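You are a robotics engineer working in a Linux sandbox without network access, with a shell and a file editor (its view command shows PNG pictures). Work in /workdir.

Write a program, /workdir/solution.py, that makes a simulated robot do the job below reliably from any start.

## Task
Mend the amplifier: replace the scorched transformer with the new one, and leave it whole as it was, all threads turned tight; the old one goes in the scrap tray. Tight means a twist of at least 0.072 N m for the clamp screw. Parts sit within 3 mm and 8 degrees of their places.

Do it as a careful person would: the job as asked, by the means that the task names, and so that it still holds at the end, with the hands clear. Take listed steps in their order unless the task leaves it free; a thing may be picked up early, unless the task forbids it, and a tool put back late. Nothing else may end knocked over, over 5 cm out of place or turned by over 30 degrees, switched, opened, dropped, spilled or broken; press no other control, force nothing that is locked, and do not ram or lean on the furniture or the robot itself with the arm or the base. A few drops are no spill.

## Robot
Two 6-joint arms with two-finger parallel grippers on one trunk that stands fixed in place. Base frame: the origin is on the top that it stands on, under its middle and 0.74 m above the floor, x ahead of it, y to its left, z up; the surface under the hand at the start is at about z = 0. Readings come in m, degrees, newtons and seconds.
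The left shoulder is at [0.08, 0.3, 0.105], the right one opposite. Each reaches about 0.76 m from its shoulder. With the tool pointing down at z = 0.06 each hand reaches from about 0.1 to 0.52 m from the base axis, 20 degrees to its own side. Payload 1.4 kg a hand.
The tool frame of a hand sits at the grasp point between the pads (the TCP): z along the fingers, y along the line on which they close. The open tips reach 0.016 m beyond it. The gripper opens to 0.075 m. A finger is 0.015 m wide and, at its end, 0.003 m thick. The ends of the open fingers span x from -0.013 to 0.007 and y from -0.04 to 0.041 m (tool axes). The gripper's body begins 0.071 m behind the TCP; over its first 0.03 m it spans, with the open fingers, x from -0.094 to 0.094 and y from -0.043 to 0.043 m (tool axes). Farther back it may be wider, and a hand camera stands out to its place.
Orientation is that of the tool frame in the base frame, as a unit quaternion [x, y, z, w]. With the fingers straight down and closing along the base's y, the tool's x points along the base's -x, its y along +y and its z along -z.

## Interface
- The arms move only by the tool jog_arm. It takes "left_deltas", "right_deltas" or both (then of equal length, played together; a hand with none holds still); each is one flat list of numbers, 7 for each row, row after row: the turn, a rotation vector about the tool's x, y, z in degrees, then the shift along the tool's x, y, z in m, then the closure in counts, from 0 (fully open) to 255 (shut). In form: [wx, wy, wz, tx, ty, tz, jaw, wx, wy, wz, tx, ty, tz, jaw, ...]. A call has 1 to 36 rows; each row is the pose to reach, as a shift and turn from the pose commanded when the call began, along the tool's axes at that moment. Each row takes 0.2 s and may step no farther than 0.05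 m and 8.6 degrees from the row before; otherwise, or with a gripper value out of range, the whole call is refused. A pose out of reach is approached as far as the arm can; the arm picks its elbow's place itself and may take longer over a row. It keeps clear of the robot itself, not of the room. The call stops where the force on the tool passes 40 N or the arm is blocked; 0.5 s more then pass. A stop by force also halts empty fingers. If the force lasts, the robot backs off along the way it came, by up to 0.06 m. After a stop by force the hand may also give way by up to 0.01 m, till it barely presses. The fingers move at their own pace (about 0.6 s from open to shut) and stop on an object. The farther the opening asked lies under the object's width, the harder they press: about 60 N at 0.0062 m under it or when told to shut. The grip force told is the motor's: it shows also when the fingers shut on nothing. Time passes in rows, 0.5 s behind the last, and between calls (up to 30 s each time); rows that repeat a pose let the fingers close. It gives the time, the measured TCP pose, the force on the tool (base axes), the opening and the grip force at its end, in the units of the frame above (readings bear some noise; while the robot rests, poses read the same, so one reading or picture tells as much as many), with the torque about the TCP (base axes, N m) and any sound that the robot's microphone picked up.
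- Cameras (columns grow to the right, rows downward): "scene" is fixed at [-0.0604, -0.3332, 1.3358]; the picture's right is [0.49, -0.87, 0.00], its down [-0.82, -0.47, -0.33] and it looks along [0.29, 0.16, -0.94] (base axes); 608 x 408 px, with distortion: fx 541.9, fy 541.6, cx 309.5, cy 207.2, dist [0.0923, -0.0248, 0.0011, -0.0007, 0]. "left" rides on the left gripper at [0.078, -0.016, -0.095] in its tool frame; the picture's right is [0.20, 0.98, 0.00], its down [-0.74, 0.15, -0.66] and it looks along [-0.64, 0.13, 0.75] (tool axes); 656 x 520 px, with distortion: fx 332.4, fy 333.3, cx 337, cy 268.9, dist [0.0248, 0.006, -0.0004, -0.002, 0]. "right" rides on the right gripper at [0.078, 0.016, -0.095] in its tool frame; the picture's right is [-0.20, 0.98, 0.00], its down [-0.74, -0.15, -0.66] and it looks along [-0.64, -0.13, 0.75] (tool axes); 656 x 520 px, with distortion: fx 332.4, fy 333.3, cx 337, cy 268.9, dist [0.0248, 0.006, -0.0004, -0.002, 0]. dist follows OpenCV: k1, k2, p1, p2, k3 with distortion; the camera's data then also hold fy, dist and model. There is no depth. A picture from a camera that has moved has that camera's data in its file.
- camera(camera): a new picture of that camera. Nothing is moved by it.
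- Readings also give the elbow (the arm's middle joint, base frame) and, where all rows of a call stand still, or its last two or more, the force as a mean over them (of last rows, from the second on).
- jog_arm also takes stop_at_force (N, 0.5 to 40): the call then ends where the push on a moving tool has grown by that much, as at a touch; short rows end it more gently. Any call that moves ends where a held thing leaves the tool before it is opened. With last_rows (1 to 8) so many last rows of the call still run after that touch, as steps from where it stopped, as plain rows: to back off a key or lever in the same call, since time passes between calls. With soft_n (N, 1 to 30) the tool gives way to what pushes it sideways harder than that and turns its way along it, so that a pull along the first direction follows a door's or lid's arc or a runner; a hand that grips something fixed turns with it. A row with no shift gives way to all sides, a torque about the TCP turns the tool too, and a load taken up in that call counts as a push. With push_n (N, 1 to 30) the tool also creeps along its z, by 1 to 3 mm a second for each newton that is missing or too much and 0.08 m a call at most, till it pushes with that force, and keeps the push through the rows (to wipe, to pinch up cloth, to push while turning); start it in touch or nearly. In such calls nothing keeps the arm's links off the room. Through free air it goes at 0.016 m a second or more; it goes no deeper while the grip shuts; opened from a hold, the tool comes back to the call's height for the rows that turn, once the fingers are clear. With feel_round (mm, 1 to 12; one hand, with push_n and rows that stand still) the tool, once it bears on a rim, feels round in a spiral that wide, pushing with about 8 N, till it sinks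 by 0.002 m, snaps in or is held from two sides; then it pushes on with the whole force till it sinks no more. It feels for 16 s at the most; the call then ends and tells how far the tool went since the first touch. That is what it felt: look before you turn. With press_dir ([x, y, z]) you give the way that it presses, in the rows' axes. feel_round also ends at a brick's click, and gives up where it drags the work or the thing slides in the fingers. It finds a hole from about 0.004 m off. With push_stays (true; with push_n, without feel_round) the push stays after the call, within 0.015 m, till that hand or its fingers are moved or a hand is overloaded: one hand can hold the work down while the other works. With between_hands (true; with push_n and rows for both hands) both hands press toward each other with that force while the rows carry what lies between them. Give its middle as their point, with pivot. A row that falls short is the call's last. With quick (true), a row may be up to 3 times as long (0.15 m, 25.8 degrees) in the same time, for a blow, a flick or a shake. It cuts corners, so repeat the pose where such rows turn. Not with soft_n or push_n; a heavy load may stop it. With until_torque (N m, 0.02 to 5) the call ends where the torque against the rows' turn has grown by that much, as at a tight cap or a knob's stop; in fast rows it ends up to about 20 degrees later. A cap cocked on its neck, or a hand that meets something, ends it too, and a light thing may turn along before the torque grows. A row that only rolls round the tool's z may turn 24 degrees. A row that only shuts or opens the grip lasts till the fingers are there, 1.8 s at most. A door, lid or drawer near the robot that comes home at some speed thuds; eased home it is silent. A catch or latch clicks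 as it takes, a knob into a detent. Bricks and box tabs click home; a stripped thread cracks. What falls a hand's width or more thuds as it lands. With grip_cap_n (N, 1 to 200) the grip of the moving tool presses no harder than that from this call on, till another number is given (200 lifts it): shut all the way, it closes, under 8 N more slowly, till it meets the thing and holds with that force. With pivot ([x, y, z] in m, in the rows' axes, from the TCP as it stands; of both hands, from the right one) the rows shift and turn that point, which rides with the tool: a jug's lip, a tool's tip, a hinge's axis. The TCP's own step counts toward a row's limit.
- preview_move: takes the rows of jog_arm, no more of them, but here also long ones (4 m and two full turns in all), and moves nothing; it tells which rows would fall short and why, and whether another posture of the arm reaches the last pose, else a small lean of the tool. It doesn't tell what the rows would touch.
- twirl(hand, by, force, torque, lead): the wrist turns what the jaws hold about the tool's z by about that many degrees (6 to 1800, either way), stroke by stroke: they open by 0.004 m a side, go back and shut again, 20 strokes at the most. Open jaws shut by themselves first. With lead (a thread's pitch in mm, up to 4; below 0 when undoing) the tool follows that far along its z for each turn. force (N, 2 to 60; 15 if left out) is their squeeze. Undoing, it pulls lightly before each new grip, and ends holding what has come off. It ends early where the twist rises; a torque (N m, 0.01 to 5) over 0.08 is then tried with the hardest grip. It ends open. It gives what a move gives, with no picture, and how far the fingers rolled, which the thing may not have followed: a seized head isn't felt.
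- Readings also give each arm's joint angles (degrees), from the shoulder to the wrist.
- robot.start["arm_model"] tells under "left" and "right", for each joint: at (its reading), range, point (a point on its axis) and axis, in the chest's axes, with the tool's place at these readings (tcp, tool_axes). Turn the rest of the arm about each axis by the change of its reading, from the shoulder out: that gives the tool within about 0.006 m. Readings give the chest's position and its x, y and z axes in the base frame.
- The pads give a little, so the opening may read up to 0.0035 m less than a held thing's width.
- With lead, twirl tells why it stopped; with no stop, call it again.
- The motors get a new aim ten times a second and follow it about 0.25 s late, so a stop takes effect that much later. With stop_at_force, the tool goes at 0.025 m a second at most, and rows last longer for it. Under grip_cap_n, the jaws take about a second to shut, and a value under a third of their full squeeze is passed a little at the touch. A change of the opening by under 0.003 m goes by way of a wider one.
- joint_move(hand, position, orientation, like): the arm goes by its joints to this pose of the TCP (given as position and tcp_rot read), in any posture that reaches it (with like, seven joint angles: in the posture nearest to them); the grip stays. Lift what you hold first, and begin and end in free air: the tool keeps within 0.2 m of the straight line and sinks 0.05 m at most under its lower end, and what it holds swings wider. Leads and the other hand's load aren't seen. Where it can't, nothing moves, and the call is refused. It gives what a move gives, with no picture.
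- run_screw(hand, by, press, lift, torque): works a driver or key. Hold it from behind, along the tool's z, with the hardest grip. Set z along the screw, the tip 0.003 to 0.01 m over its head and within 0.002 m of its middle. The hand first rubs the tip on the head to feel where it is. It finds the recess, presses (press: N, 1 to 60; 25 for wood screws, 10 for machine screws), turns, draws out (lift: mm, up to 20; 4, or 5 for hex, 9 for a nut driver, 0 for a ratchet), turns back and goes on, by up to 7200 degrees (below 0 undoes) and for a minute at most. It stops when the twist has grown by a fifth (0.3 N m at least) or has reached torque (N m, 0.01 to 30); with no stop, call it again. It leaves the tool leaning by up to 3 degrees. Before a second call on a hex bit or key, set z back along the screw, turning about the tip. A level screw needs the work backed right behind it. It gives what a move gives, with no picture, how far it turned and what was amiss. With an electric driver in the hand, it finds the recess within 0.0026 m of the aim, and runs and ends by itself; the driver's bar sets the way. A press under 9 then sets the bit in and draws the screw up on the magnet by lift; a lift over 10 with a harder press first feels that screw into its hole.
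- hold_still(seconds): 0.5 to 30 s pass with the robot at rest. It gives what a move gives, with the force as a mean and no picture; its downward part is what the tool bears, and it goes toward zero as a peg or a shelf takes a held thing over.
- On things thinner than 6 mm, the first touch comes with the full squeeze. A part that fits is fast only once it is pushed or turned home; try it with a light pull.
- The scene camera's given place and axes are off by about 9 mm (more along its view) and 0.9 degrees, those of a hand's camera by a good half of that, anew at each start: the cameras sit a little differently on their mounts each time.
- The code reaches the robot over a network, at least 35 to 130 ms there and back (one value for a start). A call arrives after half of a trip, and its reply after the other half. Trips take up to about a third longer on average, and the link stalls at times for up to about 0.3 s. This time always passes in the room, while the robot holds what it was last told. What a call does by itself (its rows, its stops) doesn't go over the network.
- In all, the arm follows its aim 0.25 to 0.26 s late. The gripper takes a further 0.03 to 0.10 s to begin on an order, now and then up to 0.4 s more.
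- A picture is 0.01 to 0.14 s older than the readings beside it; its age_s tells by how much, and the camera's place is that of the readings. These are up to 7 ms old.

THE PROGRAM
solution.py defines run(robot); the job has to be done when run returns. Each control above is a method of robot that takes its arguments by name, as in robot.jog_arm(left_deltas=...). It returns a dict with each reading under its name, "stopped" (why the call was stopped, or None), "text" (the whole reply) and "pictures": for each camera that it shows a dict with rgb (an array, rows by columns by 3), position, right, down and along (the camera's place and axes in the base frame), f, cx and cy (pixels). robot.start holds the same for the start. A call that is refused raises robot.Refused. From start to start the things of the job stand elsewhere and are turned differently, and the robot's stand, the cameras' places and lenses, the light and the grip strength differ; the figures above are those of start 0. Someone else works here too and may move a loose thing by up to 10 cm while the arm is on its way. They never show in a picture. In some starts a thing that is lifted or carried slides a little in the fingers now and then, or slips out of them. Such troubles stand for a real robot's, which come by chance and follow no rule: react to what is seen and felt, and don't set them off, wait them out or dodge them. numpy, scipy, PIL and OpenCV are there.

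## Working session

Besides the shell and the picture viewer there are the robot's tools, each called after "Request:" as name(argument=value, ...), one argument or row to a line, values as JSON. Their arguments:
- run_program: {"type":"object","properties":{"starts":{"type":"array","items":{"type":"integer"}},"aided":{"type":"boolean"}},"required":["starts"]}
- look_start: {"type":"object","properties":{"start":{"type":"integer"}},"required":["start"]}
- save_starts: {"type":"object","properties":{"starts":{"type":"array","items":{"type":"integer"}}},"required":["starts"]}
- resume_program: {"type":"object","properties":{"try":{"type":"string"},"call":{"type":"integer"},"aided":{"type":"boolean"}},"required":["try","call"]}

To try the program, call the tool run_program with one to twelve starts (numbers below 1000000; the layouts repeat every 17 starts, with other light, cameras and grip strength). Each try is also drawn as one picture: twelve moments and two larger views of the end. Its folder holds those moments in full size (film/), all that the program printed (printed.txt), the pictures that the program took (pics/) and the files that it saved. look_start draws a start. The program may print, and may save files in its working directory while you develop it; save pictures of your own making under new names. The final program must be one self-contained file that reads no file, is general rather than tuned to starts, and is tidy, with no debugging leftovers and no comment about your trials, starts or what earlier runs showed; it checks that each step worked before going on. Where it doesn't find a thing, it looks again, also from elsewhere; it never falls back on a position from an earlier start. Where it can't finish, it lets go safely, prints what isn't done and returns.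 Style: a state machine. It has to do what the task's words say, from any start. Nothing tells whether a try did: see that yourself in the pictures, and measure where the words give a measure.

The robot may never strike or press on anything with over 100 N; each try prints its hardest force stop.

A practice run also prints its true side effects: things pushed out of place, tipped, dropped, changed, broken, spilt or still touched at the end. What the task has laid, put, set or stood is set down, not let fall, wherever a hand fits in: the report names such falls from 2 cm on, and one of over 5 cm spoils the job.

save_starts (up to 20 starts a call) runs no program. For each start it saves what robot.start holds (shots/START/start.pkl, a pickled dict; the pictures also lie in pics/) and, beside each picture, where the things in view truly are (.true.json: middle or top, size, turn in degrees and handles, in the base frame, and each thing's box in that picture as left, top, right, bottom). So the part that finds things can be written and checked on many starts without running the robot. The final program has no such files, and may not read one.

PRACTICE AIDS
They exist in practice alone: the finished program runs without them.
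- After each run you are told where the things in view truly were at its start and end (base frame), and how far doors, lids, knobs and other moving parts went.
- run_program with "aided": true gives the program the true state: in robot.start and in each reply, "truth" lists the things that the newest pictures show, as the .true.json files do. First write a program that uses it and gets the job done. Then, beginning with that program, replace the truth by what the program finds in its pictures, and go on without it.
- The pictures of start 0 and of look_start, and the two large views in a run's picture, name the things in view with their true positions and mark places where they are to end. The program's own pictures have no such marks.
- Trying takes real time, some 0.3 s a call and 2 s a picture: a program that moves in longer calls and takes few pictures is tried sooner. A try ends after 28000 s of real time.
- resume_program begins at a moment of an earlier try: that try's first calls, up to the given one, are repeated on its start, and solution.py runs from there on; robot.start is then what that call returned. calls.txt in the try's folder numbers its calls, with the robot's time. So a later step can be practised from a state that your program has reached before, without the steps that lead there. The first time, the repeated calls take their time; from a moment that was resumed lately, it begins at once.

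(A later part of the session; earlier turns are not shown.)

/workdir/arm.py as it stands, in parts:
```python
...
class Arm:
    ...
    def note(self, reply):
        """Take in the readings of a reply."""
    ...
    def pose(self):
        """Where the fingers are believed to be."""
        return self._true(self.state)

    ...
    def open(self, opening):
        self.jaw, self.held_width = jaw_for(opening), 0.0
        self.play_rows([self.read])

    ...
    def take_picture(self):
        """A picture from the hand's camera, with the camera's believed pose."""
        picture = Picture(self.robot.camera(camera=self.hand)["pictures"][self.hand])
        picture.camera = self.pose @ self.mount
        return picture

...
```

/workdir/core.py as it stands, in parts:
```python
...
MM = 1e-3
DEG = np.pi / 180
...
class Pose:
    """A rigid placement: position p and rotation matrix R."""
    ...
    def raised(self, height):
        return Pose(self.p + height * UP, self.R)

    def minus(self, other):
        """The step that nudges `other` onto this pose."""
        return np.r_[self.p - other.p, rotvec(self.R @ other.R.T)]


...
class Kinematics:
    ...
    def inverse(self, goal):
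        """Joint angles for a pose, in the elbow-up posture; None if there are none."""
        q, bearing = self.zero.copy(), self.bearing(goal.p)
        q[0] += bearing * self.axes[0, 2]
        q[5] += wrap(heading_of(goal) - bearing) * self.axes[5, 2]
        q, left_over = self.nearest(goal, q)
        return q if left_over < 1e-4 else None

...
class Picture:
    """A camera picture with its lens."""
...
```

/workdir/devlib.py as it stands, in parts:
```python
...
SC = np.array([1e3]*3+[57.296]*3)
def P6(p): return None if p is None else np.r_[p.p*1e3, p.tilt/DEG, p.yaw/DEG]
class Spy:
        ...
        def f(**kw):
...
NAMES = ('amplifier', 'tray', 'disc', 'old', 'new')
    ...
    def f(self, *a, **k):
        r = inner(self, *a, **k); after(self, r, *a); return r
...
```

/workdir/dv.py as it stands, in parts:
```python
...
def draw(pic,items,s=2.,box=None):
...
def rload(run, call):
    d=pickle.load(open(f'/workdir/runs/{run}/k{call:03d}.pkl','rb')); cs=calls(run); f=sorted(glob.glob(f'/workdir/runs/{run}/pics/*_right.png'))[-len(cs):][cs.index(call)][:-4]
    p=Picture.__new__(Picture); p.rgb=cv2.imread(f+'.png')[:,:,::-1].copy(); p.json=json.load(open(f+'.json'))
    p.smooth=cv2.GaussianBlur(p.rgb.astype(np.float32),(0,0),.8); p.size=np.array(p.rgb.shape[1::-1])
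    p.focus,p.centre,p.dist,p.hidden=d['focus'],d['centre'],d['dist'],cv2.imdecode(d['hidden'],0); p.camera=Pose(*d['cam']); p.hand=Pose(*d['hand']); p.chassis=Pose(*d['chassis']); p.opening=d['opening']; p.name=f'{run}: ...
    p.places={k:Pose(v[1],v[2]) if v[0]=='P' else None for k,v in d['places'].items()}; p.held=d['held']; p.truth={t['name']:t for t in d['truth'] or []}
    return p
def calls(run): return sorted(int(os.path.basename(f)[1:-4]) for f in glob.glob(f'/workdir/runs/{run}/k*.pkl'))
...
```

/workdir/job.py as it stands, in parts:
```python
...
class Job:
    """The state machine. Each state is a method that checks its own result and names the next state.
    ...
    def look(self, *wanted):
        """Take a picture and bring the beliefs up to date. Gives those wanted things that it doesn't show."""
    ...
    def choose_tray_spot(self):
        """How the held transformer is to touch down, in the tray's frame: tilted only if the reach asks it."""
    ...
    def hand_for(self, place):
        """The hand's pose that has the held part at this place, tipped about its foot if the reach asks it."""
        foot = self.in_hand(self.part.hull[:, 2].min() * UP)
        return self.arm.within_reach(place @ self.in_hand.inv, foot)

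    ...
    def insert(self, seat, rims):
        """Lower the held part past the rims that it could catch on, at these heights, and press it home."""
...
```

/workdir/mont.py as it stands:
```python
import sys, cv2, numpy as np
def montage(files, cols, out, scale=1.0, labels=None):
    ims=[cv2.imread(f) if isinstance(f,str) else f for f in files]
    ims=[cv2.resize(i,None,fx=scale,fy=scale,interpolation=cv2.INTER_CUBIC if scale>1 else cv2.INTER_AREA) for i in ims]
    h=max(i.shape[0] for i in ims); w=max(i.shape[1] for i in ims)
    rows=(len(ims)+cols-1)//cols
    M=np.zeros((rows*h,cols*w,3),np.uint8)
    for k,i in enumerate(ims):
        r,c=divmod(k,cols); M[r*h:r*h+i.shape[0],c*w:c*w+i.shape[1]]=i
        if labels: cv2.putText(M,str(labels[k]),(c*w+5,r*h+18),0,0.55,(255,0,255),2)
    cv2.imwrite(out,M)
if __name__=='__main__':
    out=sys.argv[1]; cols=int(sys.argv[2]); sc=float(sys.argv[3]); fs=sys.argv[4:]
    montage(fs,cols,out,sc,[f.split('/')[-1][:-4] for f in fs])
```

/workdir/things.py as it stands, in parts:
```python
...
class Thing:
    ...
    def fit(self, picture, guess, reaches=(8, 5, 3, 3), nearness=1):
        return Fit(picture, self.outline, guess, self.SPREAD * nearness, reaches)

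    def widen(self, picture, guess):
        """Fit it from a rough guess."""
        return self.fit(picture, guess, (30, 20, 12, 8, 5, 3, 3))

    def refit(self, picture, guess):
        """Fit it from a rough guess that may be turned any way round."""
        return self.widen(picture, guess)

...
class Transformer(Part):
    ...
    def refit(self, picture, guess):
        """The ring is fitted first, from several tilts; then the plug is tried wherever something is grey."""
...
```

```bash
cd /workdir && ls runs/043_start115/pics/*right.png | sed 's/.*\///; s/_right.png//' | tr '\n' ' '; python - <<'E'
import cv2, glob, numpy as np
fs = sorted(glob.glob('runs/043_start115/pics/*right.png'))
cam=[int(l.split()[0]) for l in open('runs/043_start115/calls.txt') if 'camera' in l]
print(len(fs), len(cam))
m=dict(zip(cam, fs[1:]))
sel=[194,198,200,202,204,206,208,210,212]
ims=[cv2.putText(cv2.resize(cv2.imread(m[c]),(492,390)),str(c),(5,25),0,.8,(0,255,255),2) for c in sel]
cv2.imwrite('m115.png', np.vstack([np.hstack(ims[i:i+3]) for i in (0,3,6)]))
E
sh mk
```

```text
000 005 008 010 013 015 016 020 022 027 029 031 038 041 047 049 052 054 060 062 069 071 074 080 083 089 091 094 100 102 109 111 113 119 121 127 129 138 140 143 145 147 153 155 158 161 163 169 171 173 179 181 183 185 194 196 198 200 203 206 208 210 213 216 220 222 224 226 231 233 235 237 239 241 244 246 249 251 253 255 257 260 262 264 267 269 271 273 275 278 280 282 285 287 289 291 293 295 298 300 303 305 307 309 311 313 316 318 321 323 325 327 329 331 333 336 339 341 343 345 347 349 351 353 357 359 361 363 365 367 369 371 132 131
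```

View /workdir/m115.png

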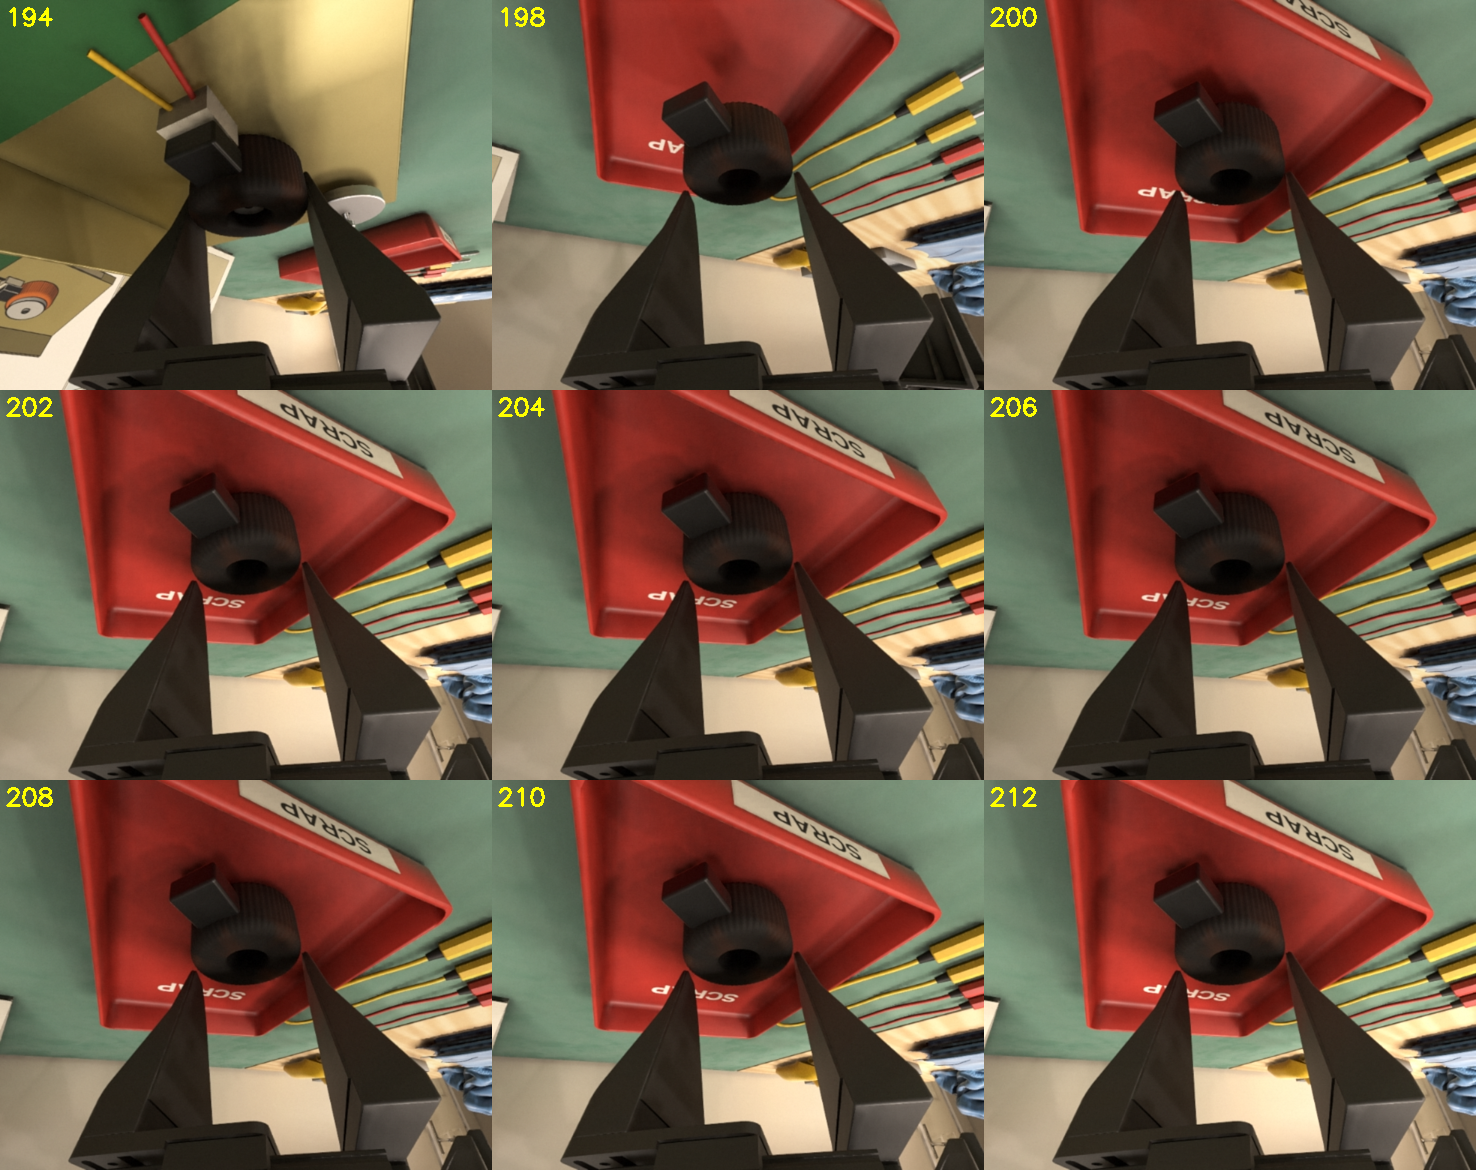

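Request:
run_program(
  starts=[115,120],
  aided=true,
)

```text
start 115: the program ran to its end; ended at 474 s after 322 calls; force stops 0; side effects: none; picture: runs/044_start115/film.png
truly, at the start (base frame, m): amplifier chassis middle [0.417, -0.204, 0.031], turned -91.0 degrees; clamp disc middle [0.41, -0.169, 0.053], turned -91.0 degrees; clamp screw middle [0.41, -0.169, 0.052], turned -91.0 degrees; scorched transformer middle [0.41, -0.178, 0.037], turned -91.0 degrees; scrap top [0.373, 0.118, 0.004], turned -72.0 degrees; yellow test lead middle [0.37, 0.27, 0.003]; red test lead middle [0.369, 0.38, 0.003]; yellow plug middle [0.246, 0.297, 0.007], turned -90.0 degrees; red plug middle [0.256, 0.353, 0.007], turned -90.0 degrees; yellow plug middle [0.246, 0.243, 0.007], turned -90.0 degrees; scrap tray middle [0.373, 0.118, 0.015], turned -72.0 degrees; spares board middle [0.34, -0.48, 0.011], turned -93.0 degrees; leaflet middle [0.625, -0.188, 0.133], turned -89.0 degrees; cross screwdriver middle [0.337, -0.542, 0.024], turned -3.0 degrees; yellow polishing cloth middle [0.569, 0.56, 0.017], its own corners [[0.551, 0.566, 0.001], [0.525, 0.49, 0.001], [0.629, 0.551, 0.001], [0.66, 0.613, 0.001]], 22% lying open; drive drum middle [0.08, -0.495, 0.013], turned -86.0 degrees
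truly, at the end (base frame, m): amplifier chassis middle [0.417, -0.204, 0.031], turned -91.0 degrees; new transformer middle [0.411, -0.178, 0.037], turned -91.0 degrees; clamp disc middle [0.41, -0.168, 0.053], turned -92.0 degrees; clamp screw middle [0.41, -0.169, 0.052], turned 25.0 degrees; scorched transformer middle [0.341, 0.101, 0.019], turned -112.0 degrees; scrap top [0.373, 0.118, 0.004], turned -72.0 degrees; red test lead middle [0.369, 0.38, 0.003]; red plug middle [0.256, 0.353, 0.007], turned -90.0 degrees; yellow plug middle [0.246, 0.297, 0.007], turned -90.0 degrees; yellow test lead middle [0.37, 0.27, 0.003]; spares board middle [0.34, -0.48, 0.011], turned -93.0 degrees; yellow plug middle [0.246, 0.243, 0.007], turned -90.0 degrees; cross screwdriver middle [0.337, -0.542, 0.024], turned -3.0 degrees; yellow polishing cloth middle [0.569, 0.56, 0.017], its own corners [[0.551, 0.566, 0.001], [0.525, 0.49, 0.001], [0.629, 0.551, 0.001], [0.66, 0.613, 0.001]], 22% lying open; leaflet middle [0.625, -0.188, 0.133], turned -89.0 degrees; drive drum middle [0.08, -0.495, 0.013], turned -86.0 degrees
The clamp screw went in by 5.27 turns, to 0.12 N m.
The amplifier is mended.

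start 120: the program ran to its end; ended at 489 s after 320 calls; force stops 0; side effects: none; picture: runs/044_start120/film.png
truly, at the start (base frame, m): amplifier chassis middle [0.283, -0.12, 0.031], turned -86.0 degrees; new transformer middle [0.366, -0.371, 0.024], turned -11.0 degrees; clamp disc middle [0.272, -0.086, 0.053], turned -86.0 degrees; clamp screw middle [0.272, -0.086, 0.052], turned -86.0 degrees; scorched transformer middle [0.273, -0.095, 0.037], turned -86.0 degrees; scrap top [0.293, 0.129, 0.004], turned -91.0 degrees; yellow test lead middle [0.32, 0.32, 0.003]; spares board middle [0.32, -0.387, 0.011], turned -90.0 degrees; red test lead middle [0.319, 0.43, 0.003]; cross screwdriver middle [0.32, -0.449, 0.024], turned 0.0 degrees; yellow plug middle [0.196, 0.293, 0.007], turned -90.0 degrees; scrap tray middle [0.293, 0.129, 0.015], turned -91.0 degrees; leaflet middle [0.58, -0.145, 0.133], turned -90.0 degrees; yellow plug middle [0.196, 0.347, 0.007], turned -90.0 degrees; blue test lead middle [0.319, -0.61, 0.003]; yellow polishing cloth middle [0.519, 0.61, 0.017], its own corners [[0.501, 0.616, 0.001], [0.475, 0.54, 0.001], [0.579, 0.601, 0.001], [0.61, 0.663, 0.001]], 22% lying open
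truly, at the end (base frame, m): amplifier chassis middle [0.283, -0.12, 0.031], turned -86.0 degrees; new transformer middle [0.273, -0.095, 0.037], turned -87.0 degrees; clamp disc middle [0.272, -0.085, 0.053], turned -87.0 degrees; clamp screw middle [0.272, -0.086, 0.052], turned 7.0 degrees; scorched transformer middle [0.328, 0.121, 0.019], turned -103.0 degrees; scrap top [0.293, 0.129, 0.004], turned -91.0 degrees; red test lead middle [0.319, 0.43, 0.003]; spares board middle [0.32, -0.387, 0.011], turned -90.0 degrees; yellow test lead middle [0.32, 0.32, 0.003]; cross screwdriver middle [0.32, -0.449, 0.024], turned 0.0 degrees; yellow plug middle [0.196, 0.347, 0.007], turned -90.0 degrees; yellow polishing cloth middle [0.519, 0.61, 0.017], its own corners [[0.501, 0.616, 0.001], [0.475, 0.54, 0.001], [0.579, 0.601, 0.001], [0.61, 0.663, 0.001]], 22% lying open; leaflet middle [0.58, -0.145, 0.133], turned -90.0 degrees; scrap tray middle [0.293, 0.129, 0.015], turned -91.0 degrees; blue test lead middle [0.319, -0.61, 0.003]; drive drum middle [0.03, -0.445, 0.013], turned -86.0 degrees
The clamp screw went in by 5.30 turns, to 0.27 N m.
The amplifier is mended.
```

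```bash
cd /workdir && cat runs/043_start115/pics/300_right.json; echo; cat dv.py; ./sec 044_start115 LIFT_OLD LIFT_NEW 330
```

```text
{"position": [0.2632, 0.0294, 0.1078], "right": [-0.6879, 0.7215, 0.0788], "down": [0.3726, 0.2578, 0.8915], "along": [0.6229, 0.6427, -0.4461], "f": 332.4, "cx": 337.0, "cy": 268.9, "fy": 333.3, "dist": [0.0248, 0.006, -0.0004, -0.002, 0], "model": "radial", "age_s": 0.037}
import pickle, glob, os, sys
exec(open('/workdir/core.py').read()); exec(open('/workdir/shapes.py').read()); exec(open('/workdir/things.py').read())
from mont import montage
np.set_printoptions(precision=2, suppress=True, linewidth=200)
SC = np.array([1e3]*3+[57.296]*3)
def kload(f):
    d=pickle.load(open(f,'rb')); p=Picture.__new__(Picture)
    p.rgb=d['rgb'] if 'rgb' in d else cv2.imread(f[:-4]+'.png')[::-1,::-1,::-1].copy()
    p.smooth=cv2.GaussianBlur(p.rgb.astype(np.float32),(0,0),.8); p.size=np.array(p.rgb.shape[1::-1])
    p.focus,p.centre,p.dist,p.hidden=d['focus'],d['centre'],d['dist'],d['hidden']; p.camera=Pose(*d['cam']); p.hand=Pose(*d['hand']); p.chassis=Pose(*d['chassis']); p.opening=d['opening']; p.name=os.path.basename(f)[:-4]
    return p
def draw(pic,items,s=2.,box=None):
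    im=(255*(pic.rgb[:,:,::-1]/255.)**.75).astype(np.uint8)
    im=cv2.resize(im,None,fx=s,fy=s,interpolation=cv2.INTER_CUBIC)
    cs,_=cv2.findContours(pic.hidden,cv2.RETR_LIST,1); cv2.drawContours(im,[(c*s).astype(int) for c in cs],-1,(0,255,255),1)
    for shp,pose in items:
        pose=pic.camera.inv@pose
        rows=shp(pose.inv.p).rows; hit,n,ok,seen=find_edges(pic,rows,pose,3)
        uv=pic.project(pose(rows[:,:3])); ok&=np.linalg.norm(hit-uv,axis=1)<1.2
        for p,o,z in zip(uv,ok,seen):
            if z: cv2.circle(im,tuple(int(round(v*16)) for v in (p+.5)*s-.5),20,(255,0,255) if o else (255,255,0),-1,cv2.LINE_AA,4)
    im=im[::-1,::-1]
    if box: im=im[int(box[1]*s):int(box[3]*s),int(box[0]*s):int(box[2]*s)]
    return im.copy()
def dims_ba(pics,poses,make,G,free,free_pose=True,it=6,reach=(5,4,3,3,3,3),prior=3.):
    G=dict(G); poses=list(poses)
    for k in range(it):
        sh=make(G)
        if free_pose: poses=[Fit([(p,p.camera)],sh,q,spread(.02,20*DEG),(reach[k],3)).pose for p,q in zip(pics,poses)]
        A=np.eye(len(free))/prior**2; b=np.zeros(len(free)); tot=[]
        for p,q in zip(pics,poses):
            rel=p.camera.inv@q; eye=rel.inv.p; rows=sh(eye).rows
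            hit,n,ok,seen=find_edges(p,rows,rel,reach[k])
            if ok.sum()<8: continue
            m,Jp=Fit._misses([(p,p.camera.inv,rows[ok,:3],hit[ok],n[ok])],q); w=1/(1+(m/1.)**2)**2
            Jd=[]
            for f in free:
                r2=make({**G,f:G[f]+1e-5})(eye).rows
                Jd.append((Fit._misses([(p,p.camera.inv,r2[ok,:3],hit[ok],n[ok])],q)[0]-m)*1e5 if len(r2)==len(rows) else 0*m)
            Jd=np.array(Jd).T
            if free_pose:
                P=Jp@np.linalg.solve(Jp.T@(Jp*w[:,None])+np.eye(6),(Jp*w[:,None]).T); Jd=Jd-P@Jd; m=m-P@m
            A+=Jd.T@(Jd*w[:,None]); b+=Jd.T@(w*m); tot+=list(m)
        d=-np.linalg.solve(A,b)
        for f,v in zip(free,d): G[f]+=v
        print(k,len(tot),'med',np.median(np.abs(tot)).round(3))
    print({f:(round(G[f],2),round(s,2)) for f,s in zip(free,np.sqrt(np.diag(np.linalg.inv(A))))})
    return G,poses
import json
def truth(n):
    T={}
    for c in ('scene','right','left'):
        d=json.load(open(f'/workdir/shots/{n}/pics/000_{c}.true.json'))
        for t in (d if isinstance(d,list) else d['things']): T.setdefault(t['name'],t)
    return T
def layout(n):
    T={}
    for k in range(n%17,51,17):
        for a,b in truth(k).items(): T.setdefault(a,b)
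    return T
def true_poses(n):
    T=layout(n); c=T['amplifier chassis']; C=level([*c['centre'][:2],0],c['yaw']*DEG)@level([-.035,-.008,0])
    t=T.get('new transformer'); N=level(np.array(t['centre'])-.015*UP,t['yaw']*DEG)@level([-.0095,0,0]) if t else None
    t=T['scrap tray']; return C,N,level([*t['centre'][:2],0],t['yaw']*DEG),T
def rload(run, call):
    d=pickle.load(open(f'/workdir/runs/{run}/k{call:03d}.pkl','rb')); cs=calls(run); f=sorted(glob.glob(f'/workdir/runs/{run}/pics/*_right.png'))[-len(cs):][cs.index(call)][:-4]
    p=Picture.__new__(Picture); p.rgb=cv2.imread(f+'.png')[:,:,::-1].copy(); p.json=json.load(open(f+'.json'))
    p.smooth=cv2.GaussianBlur(p.rgb.astype(np.float32),(0,0),.8); p.size=np.array(p.rgb.shape[1::-1])
    p.focus,p.centre,p.dist,p.hidden=d['focus'],d['centre'],d['dist'],cv2.imdecode(d['hidden'],0); p.camera=Pose(*d['cam']); p.hand=Pose(*d['hand']); p.chassis=Pose(*d['chassis']); p.opening=d['opening']; p.name=f'{run}:{call}'
    p.places={k:Pose(v[1],v[2]) if v[0]=='P' else None for k,v in d['places'].items()}; p.held=d['held']; p.truth={t['name']:t for t in d['truth'] or []}
    return p
def calls(run): return sorted(int(os.path.basename(f)[1:-4]) for f in glob.glob(f'/workdir/runs/{run}/k*.pkl'))
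TH=dict(amplifier=Amplifier(),tray=Tray(),disc=Disc(),old=Transformer('o',True),new=Transformer('n',False))
def show(run, cs, names=('amplifier','tray','disc','old','new'), cols=3, s=.7, box=None):
    ims=[]
    for c in cs:
        p=rload(run,c); ims.append(draw(p,[(TH[k].outline,p.places[k]) for k in names if p.places[k] is not None],s if s>1 else 1.,box))
    montage(ims,cols,'/workdir/view/a.png',min(s,1),[str(c) for c in cs])
== LIFT_OLD call 130 01:56:48
 131 t192 rows 3 F [-1.3 -1.5 -1.3] Tz -0.01 w 58.8 0.1 
 132 t194 rows 8 F [-2.9 -3.6 -2.2] Tz 0.03 w 58.8 0.0 
 L133 tip [-189.6 -116. 134.5] amp - | scr 108/120 [0.5 -3.6 3.2 0.6 0.4 -1.1]
grasp (165, 21)
 134 t198 rows 14 F [1.6 0.8 0.5] Tz -0.04 w 58.8 0.1 
 135 t199 rows 1 F [2.6 0.7 0.5] Tz -0.01 w 73.6 0.1 
 L136 tip [-3.6 0.8 88.5] amp 114/124 [-0.1 0.8 -0.1 0.7 0 0.] | sco 94/107 [-0.1 0.6 0.6 0.4 -0.1 0.] TRUE [410. -178. 37.] 0 -91.0
 137 t201 rows 5 s15 F [-2.8 -0.9 -0.9] Tz -0.06 w 73.6 0.1 
 L138 tip [-5.8 1.5 63.7] amp 111/122 [0 -0.5 -0.1 0.3 0.1 -0.1] | sco 87/105 [0. -0.2 0.1 -0.4 -0.1 -0.2] TRUE [410. -178. 37.] 0 -91.0
 139 t204 rows 6 s15 F [3.1 0.6 1.1] Tz 0.07 w 73.6 0.1 
 L140 tip [-7.1 1.4 30.4] amp 71/92 [-0.2 0 0.4 0.3 -0.1 0.1] | sco 85/98 [-0.3 -0.6 0.3 -0.4 0.2 -1.3] TRUE [410. -178. 37.] 0 -91.0
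 141 t206 rows 1 {'grip_cap_n': 40} F [-0.2 0 -0.1] Tz 0.01 w 57.3 34.8 
 L142 tip [-7.5 1.1 30.2] sco 81/103 [0.3 -0.5 0.1 0.2 -0.1 -0.3] | amp 75/84 [0 0 -0.4 0.1 0 -0.1] HELD in [10.6 -0.2 20.3] at [0.9 -0.8 23.1 0.5 -1.3] TRUE [410. -178. 37.] 0 -91.0
 143 t208 rows 8 F [0.2 1.2 -5.1] Tz 0.0 w 57.3 35.0 
== SCRAP_OLD call 143 01:57:17
spot [0. -36. 4. 0 -39.8] 1
 144 t211 rows 3 F [-2.1 -0.3 -5.4] Tz 0.04 w 57.3 34.8 
 145 t215 rows 17 F [-3.8 -5.3 -6.] Tz 0.03 w 57.3 34.8 
 L146 tip [-287.5 -68.9 94.2] sco 85/103 [0.2 0.3 -0.2 0.1 -0.1 1.2] | amp - | scr 62/62 [1.1 -6. 3.1 0.9 1.8 0.9] HELD in [10.3 -0.2 20.6] at [-280.8 -73.4 86.6 1.5 -20.8] TRUE [336. 105. 98.] 2 -111.0
 147 t218 rows 8 s15 F [2.4 3.6 -3.] Tz 0.0 w 57.3 35.0 
 L148 tip [-282.1 -65.8 41.1] sco 91/103 [0 0 0. 0.2 0.2 0.1] | amp - | scr 88/98 [1.3 1.8 0.8 -0.8 0.4 0.1] HELD in [10.3 -0.2 20.6] at [-275.4 -70.6 33.8 0.9 -21.6] TRUE [341. 99. 45.] 0 -113.0
 149 t220 rows 3 s15 F [-2.3 -3.5 -4.5] Tz 0.02 w 57.3 34.3 
 L150 tip [-285.9 -63.7 50.1] sco 92/103 [0 0 0 0 0 -0.] | amp - | scr 72/74 [-1.1 0.3 -0.6 1.2 -0.4 0.1] HELD in [10.3 -0.2 20.6] at [-279.3 -68.5 42.7 1.1 -21.8] TRUE [344. 102. 54.] 0 -113.0
 151 t222 rows 6 s15 F [-5.2 -6.3 -0.7] Tz -0.09 w 57.3 34.7 
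 L152 tip [-284.7 -66.4 14.1] sco 85/103 [-0.2 -0.2 0.1 -0.5 0.2 -0.4] | amp - HELD in [10.6 -0.2 20.4] at [-277.9 -71.3 6.7 1.3 -21.6] TRUE [341. 101. 19.] 1 -112.0
 153 t224 rows 1 F [-0.4 0.2 0.1] Tz 0.01 w 69.6 0.0 
 154 t226 rows 4 F [-3.6 -5.3 -2.4] Tz 0.04 w 69.6 0.1 
 L155 tip [-288. -64.9 50.9] amp - | sco 91/105 [-0.2 0.2 -0.6 -1.1 -0.6 0.1] TRUE [341. 101. 19.] 0 -112.0
```

```bash
cd /workdir && cat > rp.py <<'E'
import sys, json, glob, pickle, os
os.makedirs('/tmp/rp', exist_ok=True); os.chdir('/tmp/rp')
src = ''.join(open('/workdir/'+f).read() for f in ('core.py','shapes.py','things.py','arm.py','job.py','devlib.py'))
exec(src)
LOGF = sys.stdout
def picdata(f):
    d = json.load(open(f[:-4]+'.json')); d['rgb'] = cv2.imread(f)[:, :, ::-1].copy(); return d
class Fake:
    Refused = RuntimeError
    def __init__(s, run, start):
        s.start = start; fs = sorted(glob.glob(f'/workdir/runs/{run}/pics/*right.png'))
        cam = [int(l.split()[0]) for l in open(f'/workdir/runs/{run}/calls.txt') if 'camera' in l]
        s.pics = dict(zip(cam, fs[1:])); s.calls = 0; s.truth = None
        read = Pose(start['right_position'], Rotation.from_quat(start['right_tcp_rot']).as_matrix())
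        s.mount = read.inv @ Picture(start['pictures']['right']).camera
    def goto(s, job, call, width):
        s.calls = call; s.data = picdata(s.pics[call]); read = Picture(s.data).camera @ s.mount.inv
        K = job.arm.kinematics; q = K.inverse(read); ang = np.zeros(7); ang[K.joints] = np.degrees(q)
        job.arm.note({'right_position': read.p, 'right_tcp_rot': Rotation.from_matrix(read.R).as_quat(), 'right_width': width, 'right_torque': [0,0,0], 'right_joint angles': ang})
    def camera(s, camera): return {'pictures': {'right': s.data}}
def load(run, path):
    d = pickle.load(open(path, 'rb')); fake = Fake(run, d['start']); job = Job(fake)
    un = lambda v: Pose(v[1], v[2]) if v[0] == 'P' else [getattr(job, k) for k in NAMES if getattr(job, k).name == v[1]][0] if v[0] == 'T' else v[1]
    for k, v in d['arm'].items(): setattr(job.arm, k, un(v))
    for k, v in d['job'].items(): setattr(job, k, un(v))
    for k, v in d['places'].items(): getattr(job, k).place = un(v)
    return job, fake
E
cat > t20.py <<'E'
exec(open('/workdir/rp.py').read())
job, R = load('043_start115', '/workdir/runs/044_start115/job_143.pkl')
cs = [c for c in sorted(R.pics) if 182 <= c <= 234]
held = job.arm.held_width
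for c in cs:
    R.goto(job, c, .0573)
    if c < 194:
        job.arm.held_width = 0
        job.look(job.tray) if c == 185 else None
        continue
    job.arm.held_width = held
    if c in (198, 215, 232): spot = job.choose_tray_spot()
    job.look(*([job.tray] if c in (198, 200, 215, 217, 232, 234) else []))
    if c >= 198:
        print('     tray', P6(job.tray.place), 'ring in tray', P6(job.tray.place.inv @ job.old.place), 'miss', job.hand_for((job.tray.place @ spot).raised(-1.5*MM)).minus(job.arm.pose)*SC, 'q', job.arm.q/DEG)
print(job.arm.kinematics.limits.T/DEG)
E
python t20.py
```

```text
 L185 tip [-191.8 -116.   134.7] amp - | scr 107/118 [-0.6  0.3  1.1  0.2  0.   0.2]
 L194 tip [-7.   0.8 31.1] sco 89/103 [ 0.2  0.6 -0.7 -0.1 -0.2  0.5] | amp 76/86 [-1.1 -0.1  0.1  0.7  0.   0.1] HELD in [10.2 -0.3 21.3] at [ 0.7 -0.9 23.2  0.3 -0.8]
spot [  0.  -36.    4.    0.  -39.4] 1
 L198 tip [-287.8  -68.1   94.1] sco - | amp - | scr 62/62 [ 0.6 -5.3  2.5  1.   1.6  1. ] HELD in [10.2 -0.3 21.3] at [-281.4  -72.3   86.     1.5  -21.9]
     tray [377.3 122.7   1.7   1.6 -72.2] ring in tray [ -6.3 -35.   84.3   2.  -40.2] miss [  1.3  -4.5 -82.    1.2   1.6   0.9] q [56.3 44.1 47.3 65.5 92.   1.1]
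 L200 tip [-283.9  -67.    47.2] sco - | amp - | scr 79/84 [ 1.6  1.2  0.  -0.7  0.4 -0.1] HELD in [10.2 -0.3 21.3] at [-277.6  -71.3   39.1    1.3  -21. ]
     tray [378.9 123.9   1.7   1.1 -72.3] ring in tray [ -0.1 -37.8  37.2   0.7 -39.3] miss [  1.6   1.2 -34.7  -0.4   0.5  -0.1] q [55.  41.9 61.9 53.2 89.5 -0.1]
 L202 tip [-279.7  -68.6   35.2] sco - | amp - HELD in [10.2 -0.3 21.3] at [-273.3  -73.    27.2    0.9  -21.1]
     tray [378.9 123.9   1.7   1.1 -72.3] ring in tray [  3.6 -40.7  25.3   0.5 -39.4] miss [  3.3   5.2 -22.7   0.    0.5   0. ] q [55.2 41.2 65.7 50.5 89.9 -0.1]
 L204 tip [-279.7  -69.1   35.1] sco - | amp - HELD in [10.2 -0.3 21.3] at [-273.3  -73.4   27.1    0.8  -21.1]
     tray [378.9 123.9   1.7   1.1 -72.3] ring in tray [  3.6 -41.1  25.2   0.5 -39.4] miss [  3.8   5.2 -22.7   0.1   0.5   0. ] q [55.3 41.2 65.8 50.5 89.9 -0.1]
 L206 tip [-278.4  -70.8   35.1] sco - | amp - HELD in [10.2 -0.3 21.3] at [-272.   -75.1   27.1    0.7  -21. ]
     tray [378.9 123.9   1.7   1.1 -72.3] ring in tray [  4.3 -43.1  25.2   0.5 -39.3] miss [  5.4   6.4 -22.7   0.2   0.4  -0.1] q [55.3 40.8 66.3 50.6 89.9 -0.1]
 L208 tip [-278.3  -70.8   35.7] sco - | amp - HELD in [10.2 -0.3 21.3] at [-271.9  -75.2   27.6    0.7  -21. ]
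     tray [378.9 123.9   1.7   1.1 -72.3] ring in tray [  4.3 -43.2  25.7   0.5 -39.3] miss [  5.5   6.6 -23.2   0.2   0.4  -0.1] q [55.2 40.8 66.3 50.6 89.9 -0.1]
 L210 tip [-276.3  -72.2   35.5] sco - | amp - HELD in [10.2 -0.3 21.3] at [-269.8  -76.6   27.6    0.6  -21. ]
     tray [378.9 123.9   1.7   1.1 -72.3] ring in tray [  5.8 -45.2  25.7   0.8 -39.3] miss [  6.8   8.4 -23.1   0.8   0.1  -0.1] q [55.3 40.9 65.9 51.5 89.9 -0.1]
 L212 tip [-276.   -72.4   35.1] sco - | amp - HELD in [10.2 -0.3 21.3] at [-269.5  -76.8   27.1    0.6  -21. ]
     tray [378.9 123.9   1.7   1.1 -72.3] ring in tray [  6.1 -45.5  25.2   0.5 -39.3] miss [  7.1   8.9 -22.7   0.4   0.3  -0.1] q [55.3 40.2 67.3 50.3 89.9 -0.1]
spot [  0.  -36.    4.    0.  -40.7] 1
 L215 tip [-283.5  -69.3   93.8] sco - | amp - | scr 68/69 [ 2.1  1.3 -1.4  0.8  0.5  0. ] HELD in [10.2 -0.3 21.3] at [-277.2  -73.8   85.8    1.   -22. ]
     tray [381.1 125.2   0.3   2.1 -72.3] ring in tray [ -2.2 -43.4  85.    1.2 -40.2] miss [  6.4   2.3 -82.6   0.8   0.9  -0.5] q [55.5 43.5 48.4 65.6 90.2  1.1]
 L217 tip [-283.1  -72.4   45.3] sco - | amp - | scr 92/98 [-0.4 -0.2  1.8 -1.2 -0.3 -0.1] HELD in [10.2 -0.3 21.3] at [-276.7  -76.8   37.3    0.8  -22.2]
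     tray [380.7 125.    2.1   1.  -72.4] ring in tray [ -0.2 -45.5  34.6   0.7 -40.4] miss [  9.    3.1 -32.3  -0.3   0.7  -0.3] q [55.9 41.4 63.  53.1 90.6  1.6]
 L219 tip [-281.6  -73.2   35.3] sco - | amp - HELD in [10.2 -0.3 21.3] at [-275.3  -77.7   27.3    0.9  -22.3]
     tray [380.7 125.    2.1   1.  -72.4] ring in tray [  1.1 -46.7  24.6   0.8 -40.5] miss [  9.8   4.6 -22.2  -0.4   0.7  -0.3] q [55.6 40.9 66.1 50.3 90.5  1.6]
 L221 tip [-280.   -74.3   35.4] sco - | amp - HELD in [10.2 -0.3 21.3] at [-273.6  -78.8   27.5    0.6  -22.3]
     tray [380.7 125.    2.1   1.  -72.4] ring in tray [  2.4 -48.3  24.8   0.4 -40.5] miss [ 10.8   6.1 -22.4   0.    0.4  -0.3] q [55.6 41.  65.8 51.1 90.5  1.6]
 L223 tip [-277.4  -75.7   35.1] sco - | amp - HELD in [10.2 -0.3 21.3] at [-271.   -80.3   27.2    0.7  -22.3]
     tray [380.7 125.    2.1   1.  -72.4] ring in tray [  4.4 -50.5  24.5   0.4 -40.5] miss [ 12.2   8.6 -22.1   0.4   0.1  -0.2] q [55.6 40.8 66.3 51.5 90.5  1.6]
 L225 tip [-274.9  -77.4   35. ] sco - | amp - HELD in [10.2 -0.3 21.3] at [-268.4  -82.    27.2    1.1  -22.3]
     tray [380.7 125.    2.1   1.  -72.4] ring in tray [  6.3 -52.9  24.5   0.9 -40.5] miss [ 13.8  11.  -22.1   0.8  -0.1  -0.3] q [55.6 40.6 66.5 51.9 90.5  1.5]
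 L227 tip [-272.2  -79.3   34.9] sco - | amp - HELD in [10.2 -0.3 21.3] at [-265.7  -83.9   27.2    1.3  -22.3]
     tray [380.7 125.    2.1   1.  -72.4] ring in tray [  8.3 -55.5  24.5   1.1 -40.5] miss [ 15.7  13.5 -22.1   1.1  -0.3  -0.3] q [55.6 40.  67.3 51.9 90.4  1.6]
 L229 tip [-271.7  -79.7   34.5] sco - | amp - HELD in [10.2 -0.3 21.3] at [-265.2  -84.2   26.7    1.   -22.3]
     tray [380.7 125.    2.1   1.  -72.4] ring in tray [  8.6 -56.   24.    0.8 -40.5] miss [ 16.1  14.1 -21.6   0.8  -0.2  -0.2] q [55.7 39.4 68.5 50.9 90.4  1.7]
spot [  0.  -36.    4.    0.  -40.7] 1
 L232 tip [-284.4  -70.6   94.8] sco - | amp - | scr 65/68 [ 0.7  0.8 -1.8  0.5  0.6 -0. ] HELD in [10.2 -0.3 21.3] at [-278.1  -75.    86.7    1.2  -22.2]
     tray [381.3 125.8   0.4   1.8 -72.4] ring in tray [ -2.  -45.5  85.5   1.6 -40.4] miss [  8.3   2.5 -83.2  -0.2   1.6  -0.3] q [55.6 42.8 49.5 64.7 90.6  1.4]
 L234 tip [-284.6  -70.3   48. ] sco - | amp - | scr 88/90 [-1.  -1.   1.4 -0.5 -0.6 -0.1] HELD in [10.2 -0.3 21.3] at [-278.2  -74.7   40.     0.8  -21.9]
     tray [380.4 124.8   1.7   1.  -72.4] ring in tray [ -1.  -42.7  37.8   0.8 -40. ] miss [  6.6   1.4 -35.4  -0.2   0.8  -0.7] q [55.8 42.  61.3 54.1 90.6  1.1]
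[[-148.  -88.    2.  -88.    2. -118.]
 [ 173.  118.  175.   88.  178.  118.]]
```

```bash
cd /workdir && cat > t21.py <<'E'
exec(open('/workdir/rp.py').read())
sys.path.insert(0,'/workdir')
from mont import montage
dv = open('/workdir/dv.py').read(); exec(dv[dv.index('def draw'):dv.index('def dims_ba')])
job, R = load('043_start115', '/workdir/runs/044_start115/job_143.pkl')
R.goto(job, 194, .0573); job.look()
ims=[]
for c in (198, 202):
    R.goto(job, c, .0573); p = job.arm.take_picture(); g = job.arm.pose @ job.in_hand
    for d in (0, 5, 10, 15, 20, 25):
        f = job.old.fit(p, g.raised(-d*MM)); w = job.old.widen(p, g.raised(-d*MM)); r = job.old.refit(p, g.raised(-d*MM))
        print(c, d, *[f'{x.hits}/{x.shown} {x.pose.minus(g)*SC}' for x in (f, w, r)])
        if d in (0, 20): ims.append(draw(p, [(job.old.outline, w.pose)], 2., (150, 50, 520, 330)))
montage(ims, 2, '/workdir/view/a.png', 1, list('abcd'))
E
python t21.py
```

```text
 L194 tip [-7.   0.8 31.1] sco 89/103 [ 0.2  0.6 -0.7 -0.1 -0.2  0.5] | amp 76/86 [-1.2  0.6  0.2  0.4  0.   0.1] HELD in [10.2 -0.3 21.3] at [ 0.7 -1.  23.2  0.5 -0.8]
198 0 13/104 [-0.2 -0.2 -1.2  3.8  3.3 -0. ] 18/102 [  4.5   0.5  -4.6 -17.8  -9.2   0.7] 23/110 [  2.4   5.2 -12.  -13.8  12.  -24.2]
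198 5 16/104 [-3.  -5.8 -5.1 -6.2 -2.2 -0.9] 24/104 [ -2.   -9.2  -9.1 -21.7 -13.4   2.7] 38/96 [  1.3   1.4 -14.7   6.6 -13.7   4.6]
198 10 31/104 [  0.7   1.6 -13.6  -0.9   4.1   1.5] 77/104 [  1.3   1.4 -21.2   0.5  -0.4   9.2] 99/105 [  1.3   1.4 -21.2   0.8  -0.4   0.7]
198 15 24/106 [ -0.3   0.3 -14.1   1.4  -4.8  -0.1] 78/104 [  1.3   1.4 -21.2   0.5  -0.4   9.2] 99/105 [  1.3   1.4 -21.2   0.8  -0.4   0.7]
198 20 99/105 [  1.3   1.4 -21.2   0.8  -0.4   0.7] 99/105 [  1.3   1.4 -21.2   0.8  -0.4   0.7] 99/105 [  1.3   1.4 -21.2   0.8  -0.4   0.7]
198 25 99/105 [  1.3   1.4 -21.2   0.8  -0.4   0.7] 99/105 [  1.3   1.4 -21.2   0.8  -0.4   0.7] 99/105 [  1.3   1.4 -21.2   0.8  -0.4   0.7]
202 0 24/104 [ 1.   1.2 -2.9  1.9  3.3  2.8] 16/103 [-5.6  6.8  1.  10.7 25.8 -9.3] 30/105 [ -4.7  -1.5   2.9  -8.5  17.8 -15.2]
202 5 27/103 [ 2.2  4.2 -6.1  3.2  3.8 -2.6] 29/108 [-11.    4.9   1.9  24.   30.2   4.2] 24/105 [-6.3  3.5  1.1 16.7  3.2  8.8]
202 10 32/104 [  0.6   2.8 -11.8   2.4   5.2   1.4] 90/105 [  0.6   0.9 -21.1  -0.6  -0.1   0.4] 90/105 [  0.6   0.9 -21.1  -0.6  -0.1   0.4]
202 15 45/106 [  0.6  -0.1 -18.4  -1.   -5.5   0.2] 90/105 [  0.6   0.9 -21.1  -0.6  -0.1   0.4] 90/105 [  0.6   0.9 -21.1  -0.6  -0.1   0.4]
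202 20 90/105 [  0.6   0.9 -21.1  -0.6  -0.1   0.4] 90/105 [  0.6   0.9 -21.1  -0.6  -0.1   0.4] 90/105 [  0.6   0.9 -21.1  -0.6  -0.1   0.4]
202 25 64/105 [  0.7   1.1 -21.5   2.4  -1.6  -1. ] 90/105 [  0.6   0.9 -21.1  -0.6  -0.1   0.4] 90/105 [  0.6   0.9 -21.1  -0.6  -0.1   0.4]
```

View /workdir/view/a.png

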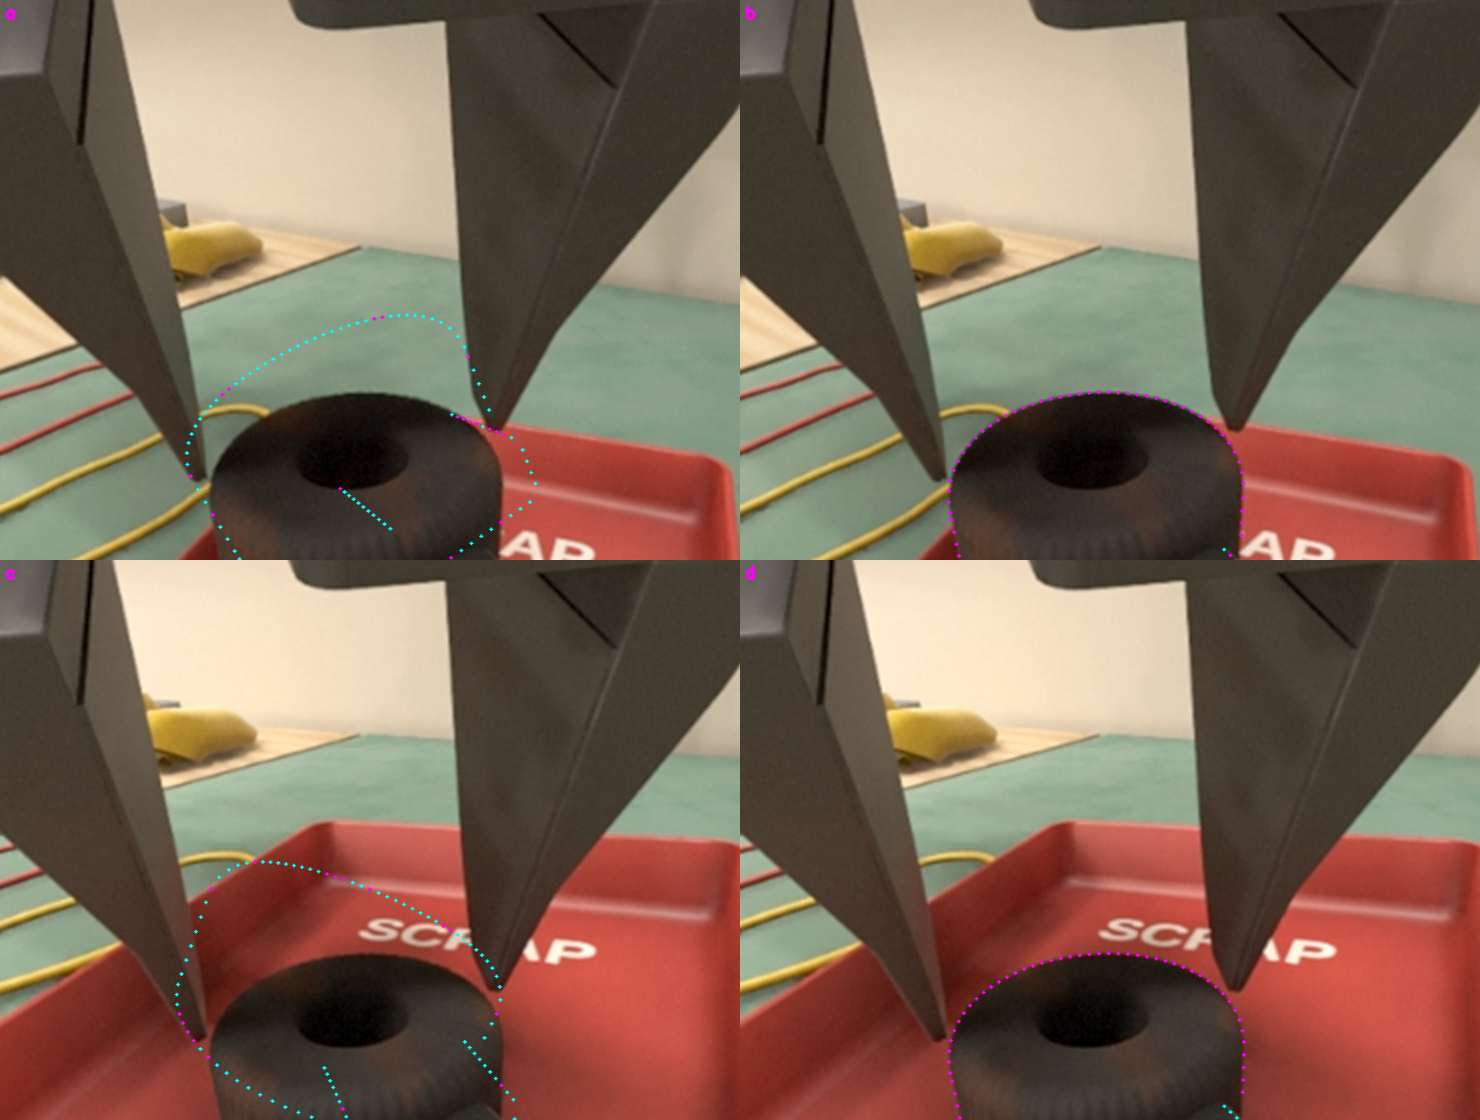

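```bash
cd /workdir && cat > m2.py <<'E'
import cv2, glob, sys, numpy as np
run=sys.argv[1]; lo,hi=int(sys.argv[2]),int(sys.argv[3]); step=int(sys.argv[4]) if len(sys.argv)>4 else 1
fs = sorted(glob.glob(f'runs/{run}/pics/*right.png'))
cam=[int(l.split()[0]) for l in open(f'runs/{run}/calls.txt') if 'camera' in l]
m=dict(zip(cam, fs[-len(cam):]))
sel=[c for c in cam if lo<=c<=hi][::step]
ims=[cv2.putText(cv2.resize(cv2.imread(m[c])[::-1,::-1].copy(),(262,208),interpolation=cv2.INTER_AREA),str(c),(5,20),0,.6,(0,255,255),2) for c in sel]
while len(ims)%6: ims.append(ims[0]*0)
cv2.imwrite(sys.argv[5] if len(sys.argv)>5 else 'view/a.png', np.vstack([np.hstack(ims[i:i+6]) for i in range(0,len(ims),6)]))
E
python m2.py 043_start120 128 185 1 view/a.png; python m2.py 043_start123 200 275 1 view/b.png; python m2.py 043_start125 155 225 1 view/c.png; ./sec 044_start120 SCRAP_OLD LIFT_NEW 330
```

```text
== SCRAP_OLD call 155 01:57:28
spot [0. -36. 4. 0 168.3] 1
 156 t225 rows 3 F [0.1 1.1 -5.3] Tz 0.03 w 57.6 34.8 
 157 t232 rows 28 F [1.6 1.5 -2.6] Tz 0.02 w 57.6 34.7 
 L158 tip [-220.3 75. 95.6] sco 90/103 [0 -0.1 0 0.1 0.2 -0.] | amp - | scr 38/38 [0.6 1.5 3.9 0.9 -1.4 -1.6] HELD in [9.3 -0.5 22.1] at [-214. 71.8 87.4 2.4 -16.9] TRUE [327. 122. 98.] 2 -102.0
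 159 t234 rows 9 s15 F [4.2 5.2 -2.2] Tz 0.05 w 57.6 34.6 
 L160 tip [-220.8 76. 48.6] sco 86/104 [0.1 0.4 -0.2 0.4 -0.1 0.5] | amp - | scr 40/40 [-1.8 -3.5 0.4 1.4 1. 1.1] HELD in [9. -0.4 22.4] at [-215. 72.9 40.1 1.4 -18.1] TRUE [329. 124. 51.] 2 -104.0
 161 t237 rows 6 s15 F [3.3 6.9 0.4] Tz 0.01 w 57.6 35.1 
 L162 tip [-217.5 73.4 16.] sco 80/103 [-0.1 -0.1 0.1 -0.4 0.1 -0.5] | amp - HELD in [9.1 -0.4 22.2] at [-211.7 70.3 7.6 0.6 -18.] TRUE [328. 121. 19.] 1 -103.0
 163 t238 rows 1 F [0.2 1. -0.8] Tz 0.02 w 69.5 0.1 
 164 t240 rows 4 F [0.6 1.4 -0.6] Tz 0.02 w 69.5 0.1 
 L165 tip [-220.1 75. 55.9] amp - | sco 92/107 [-0.3 0.8 -0.9 0.6 0.5 0.4] TRUE [328. 121. 19.] 0 -103.0
```

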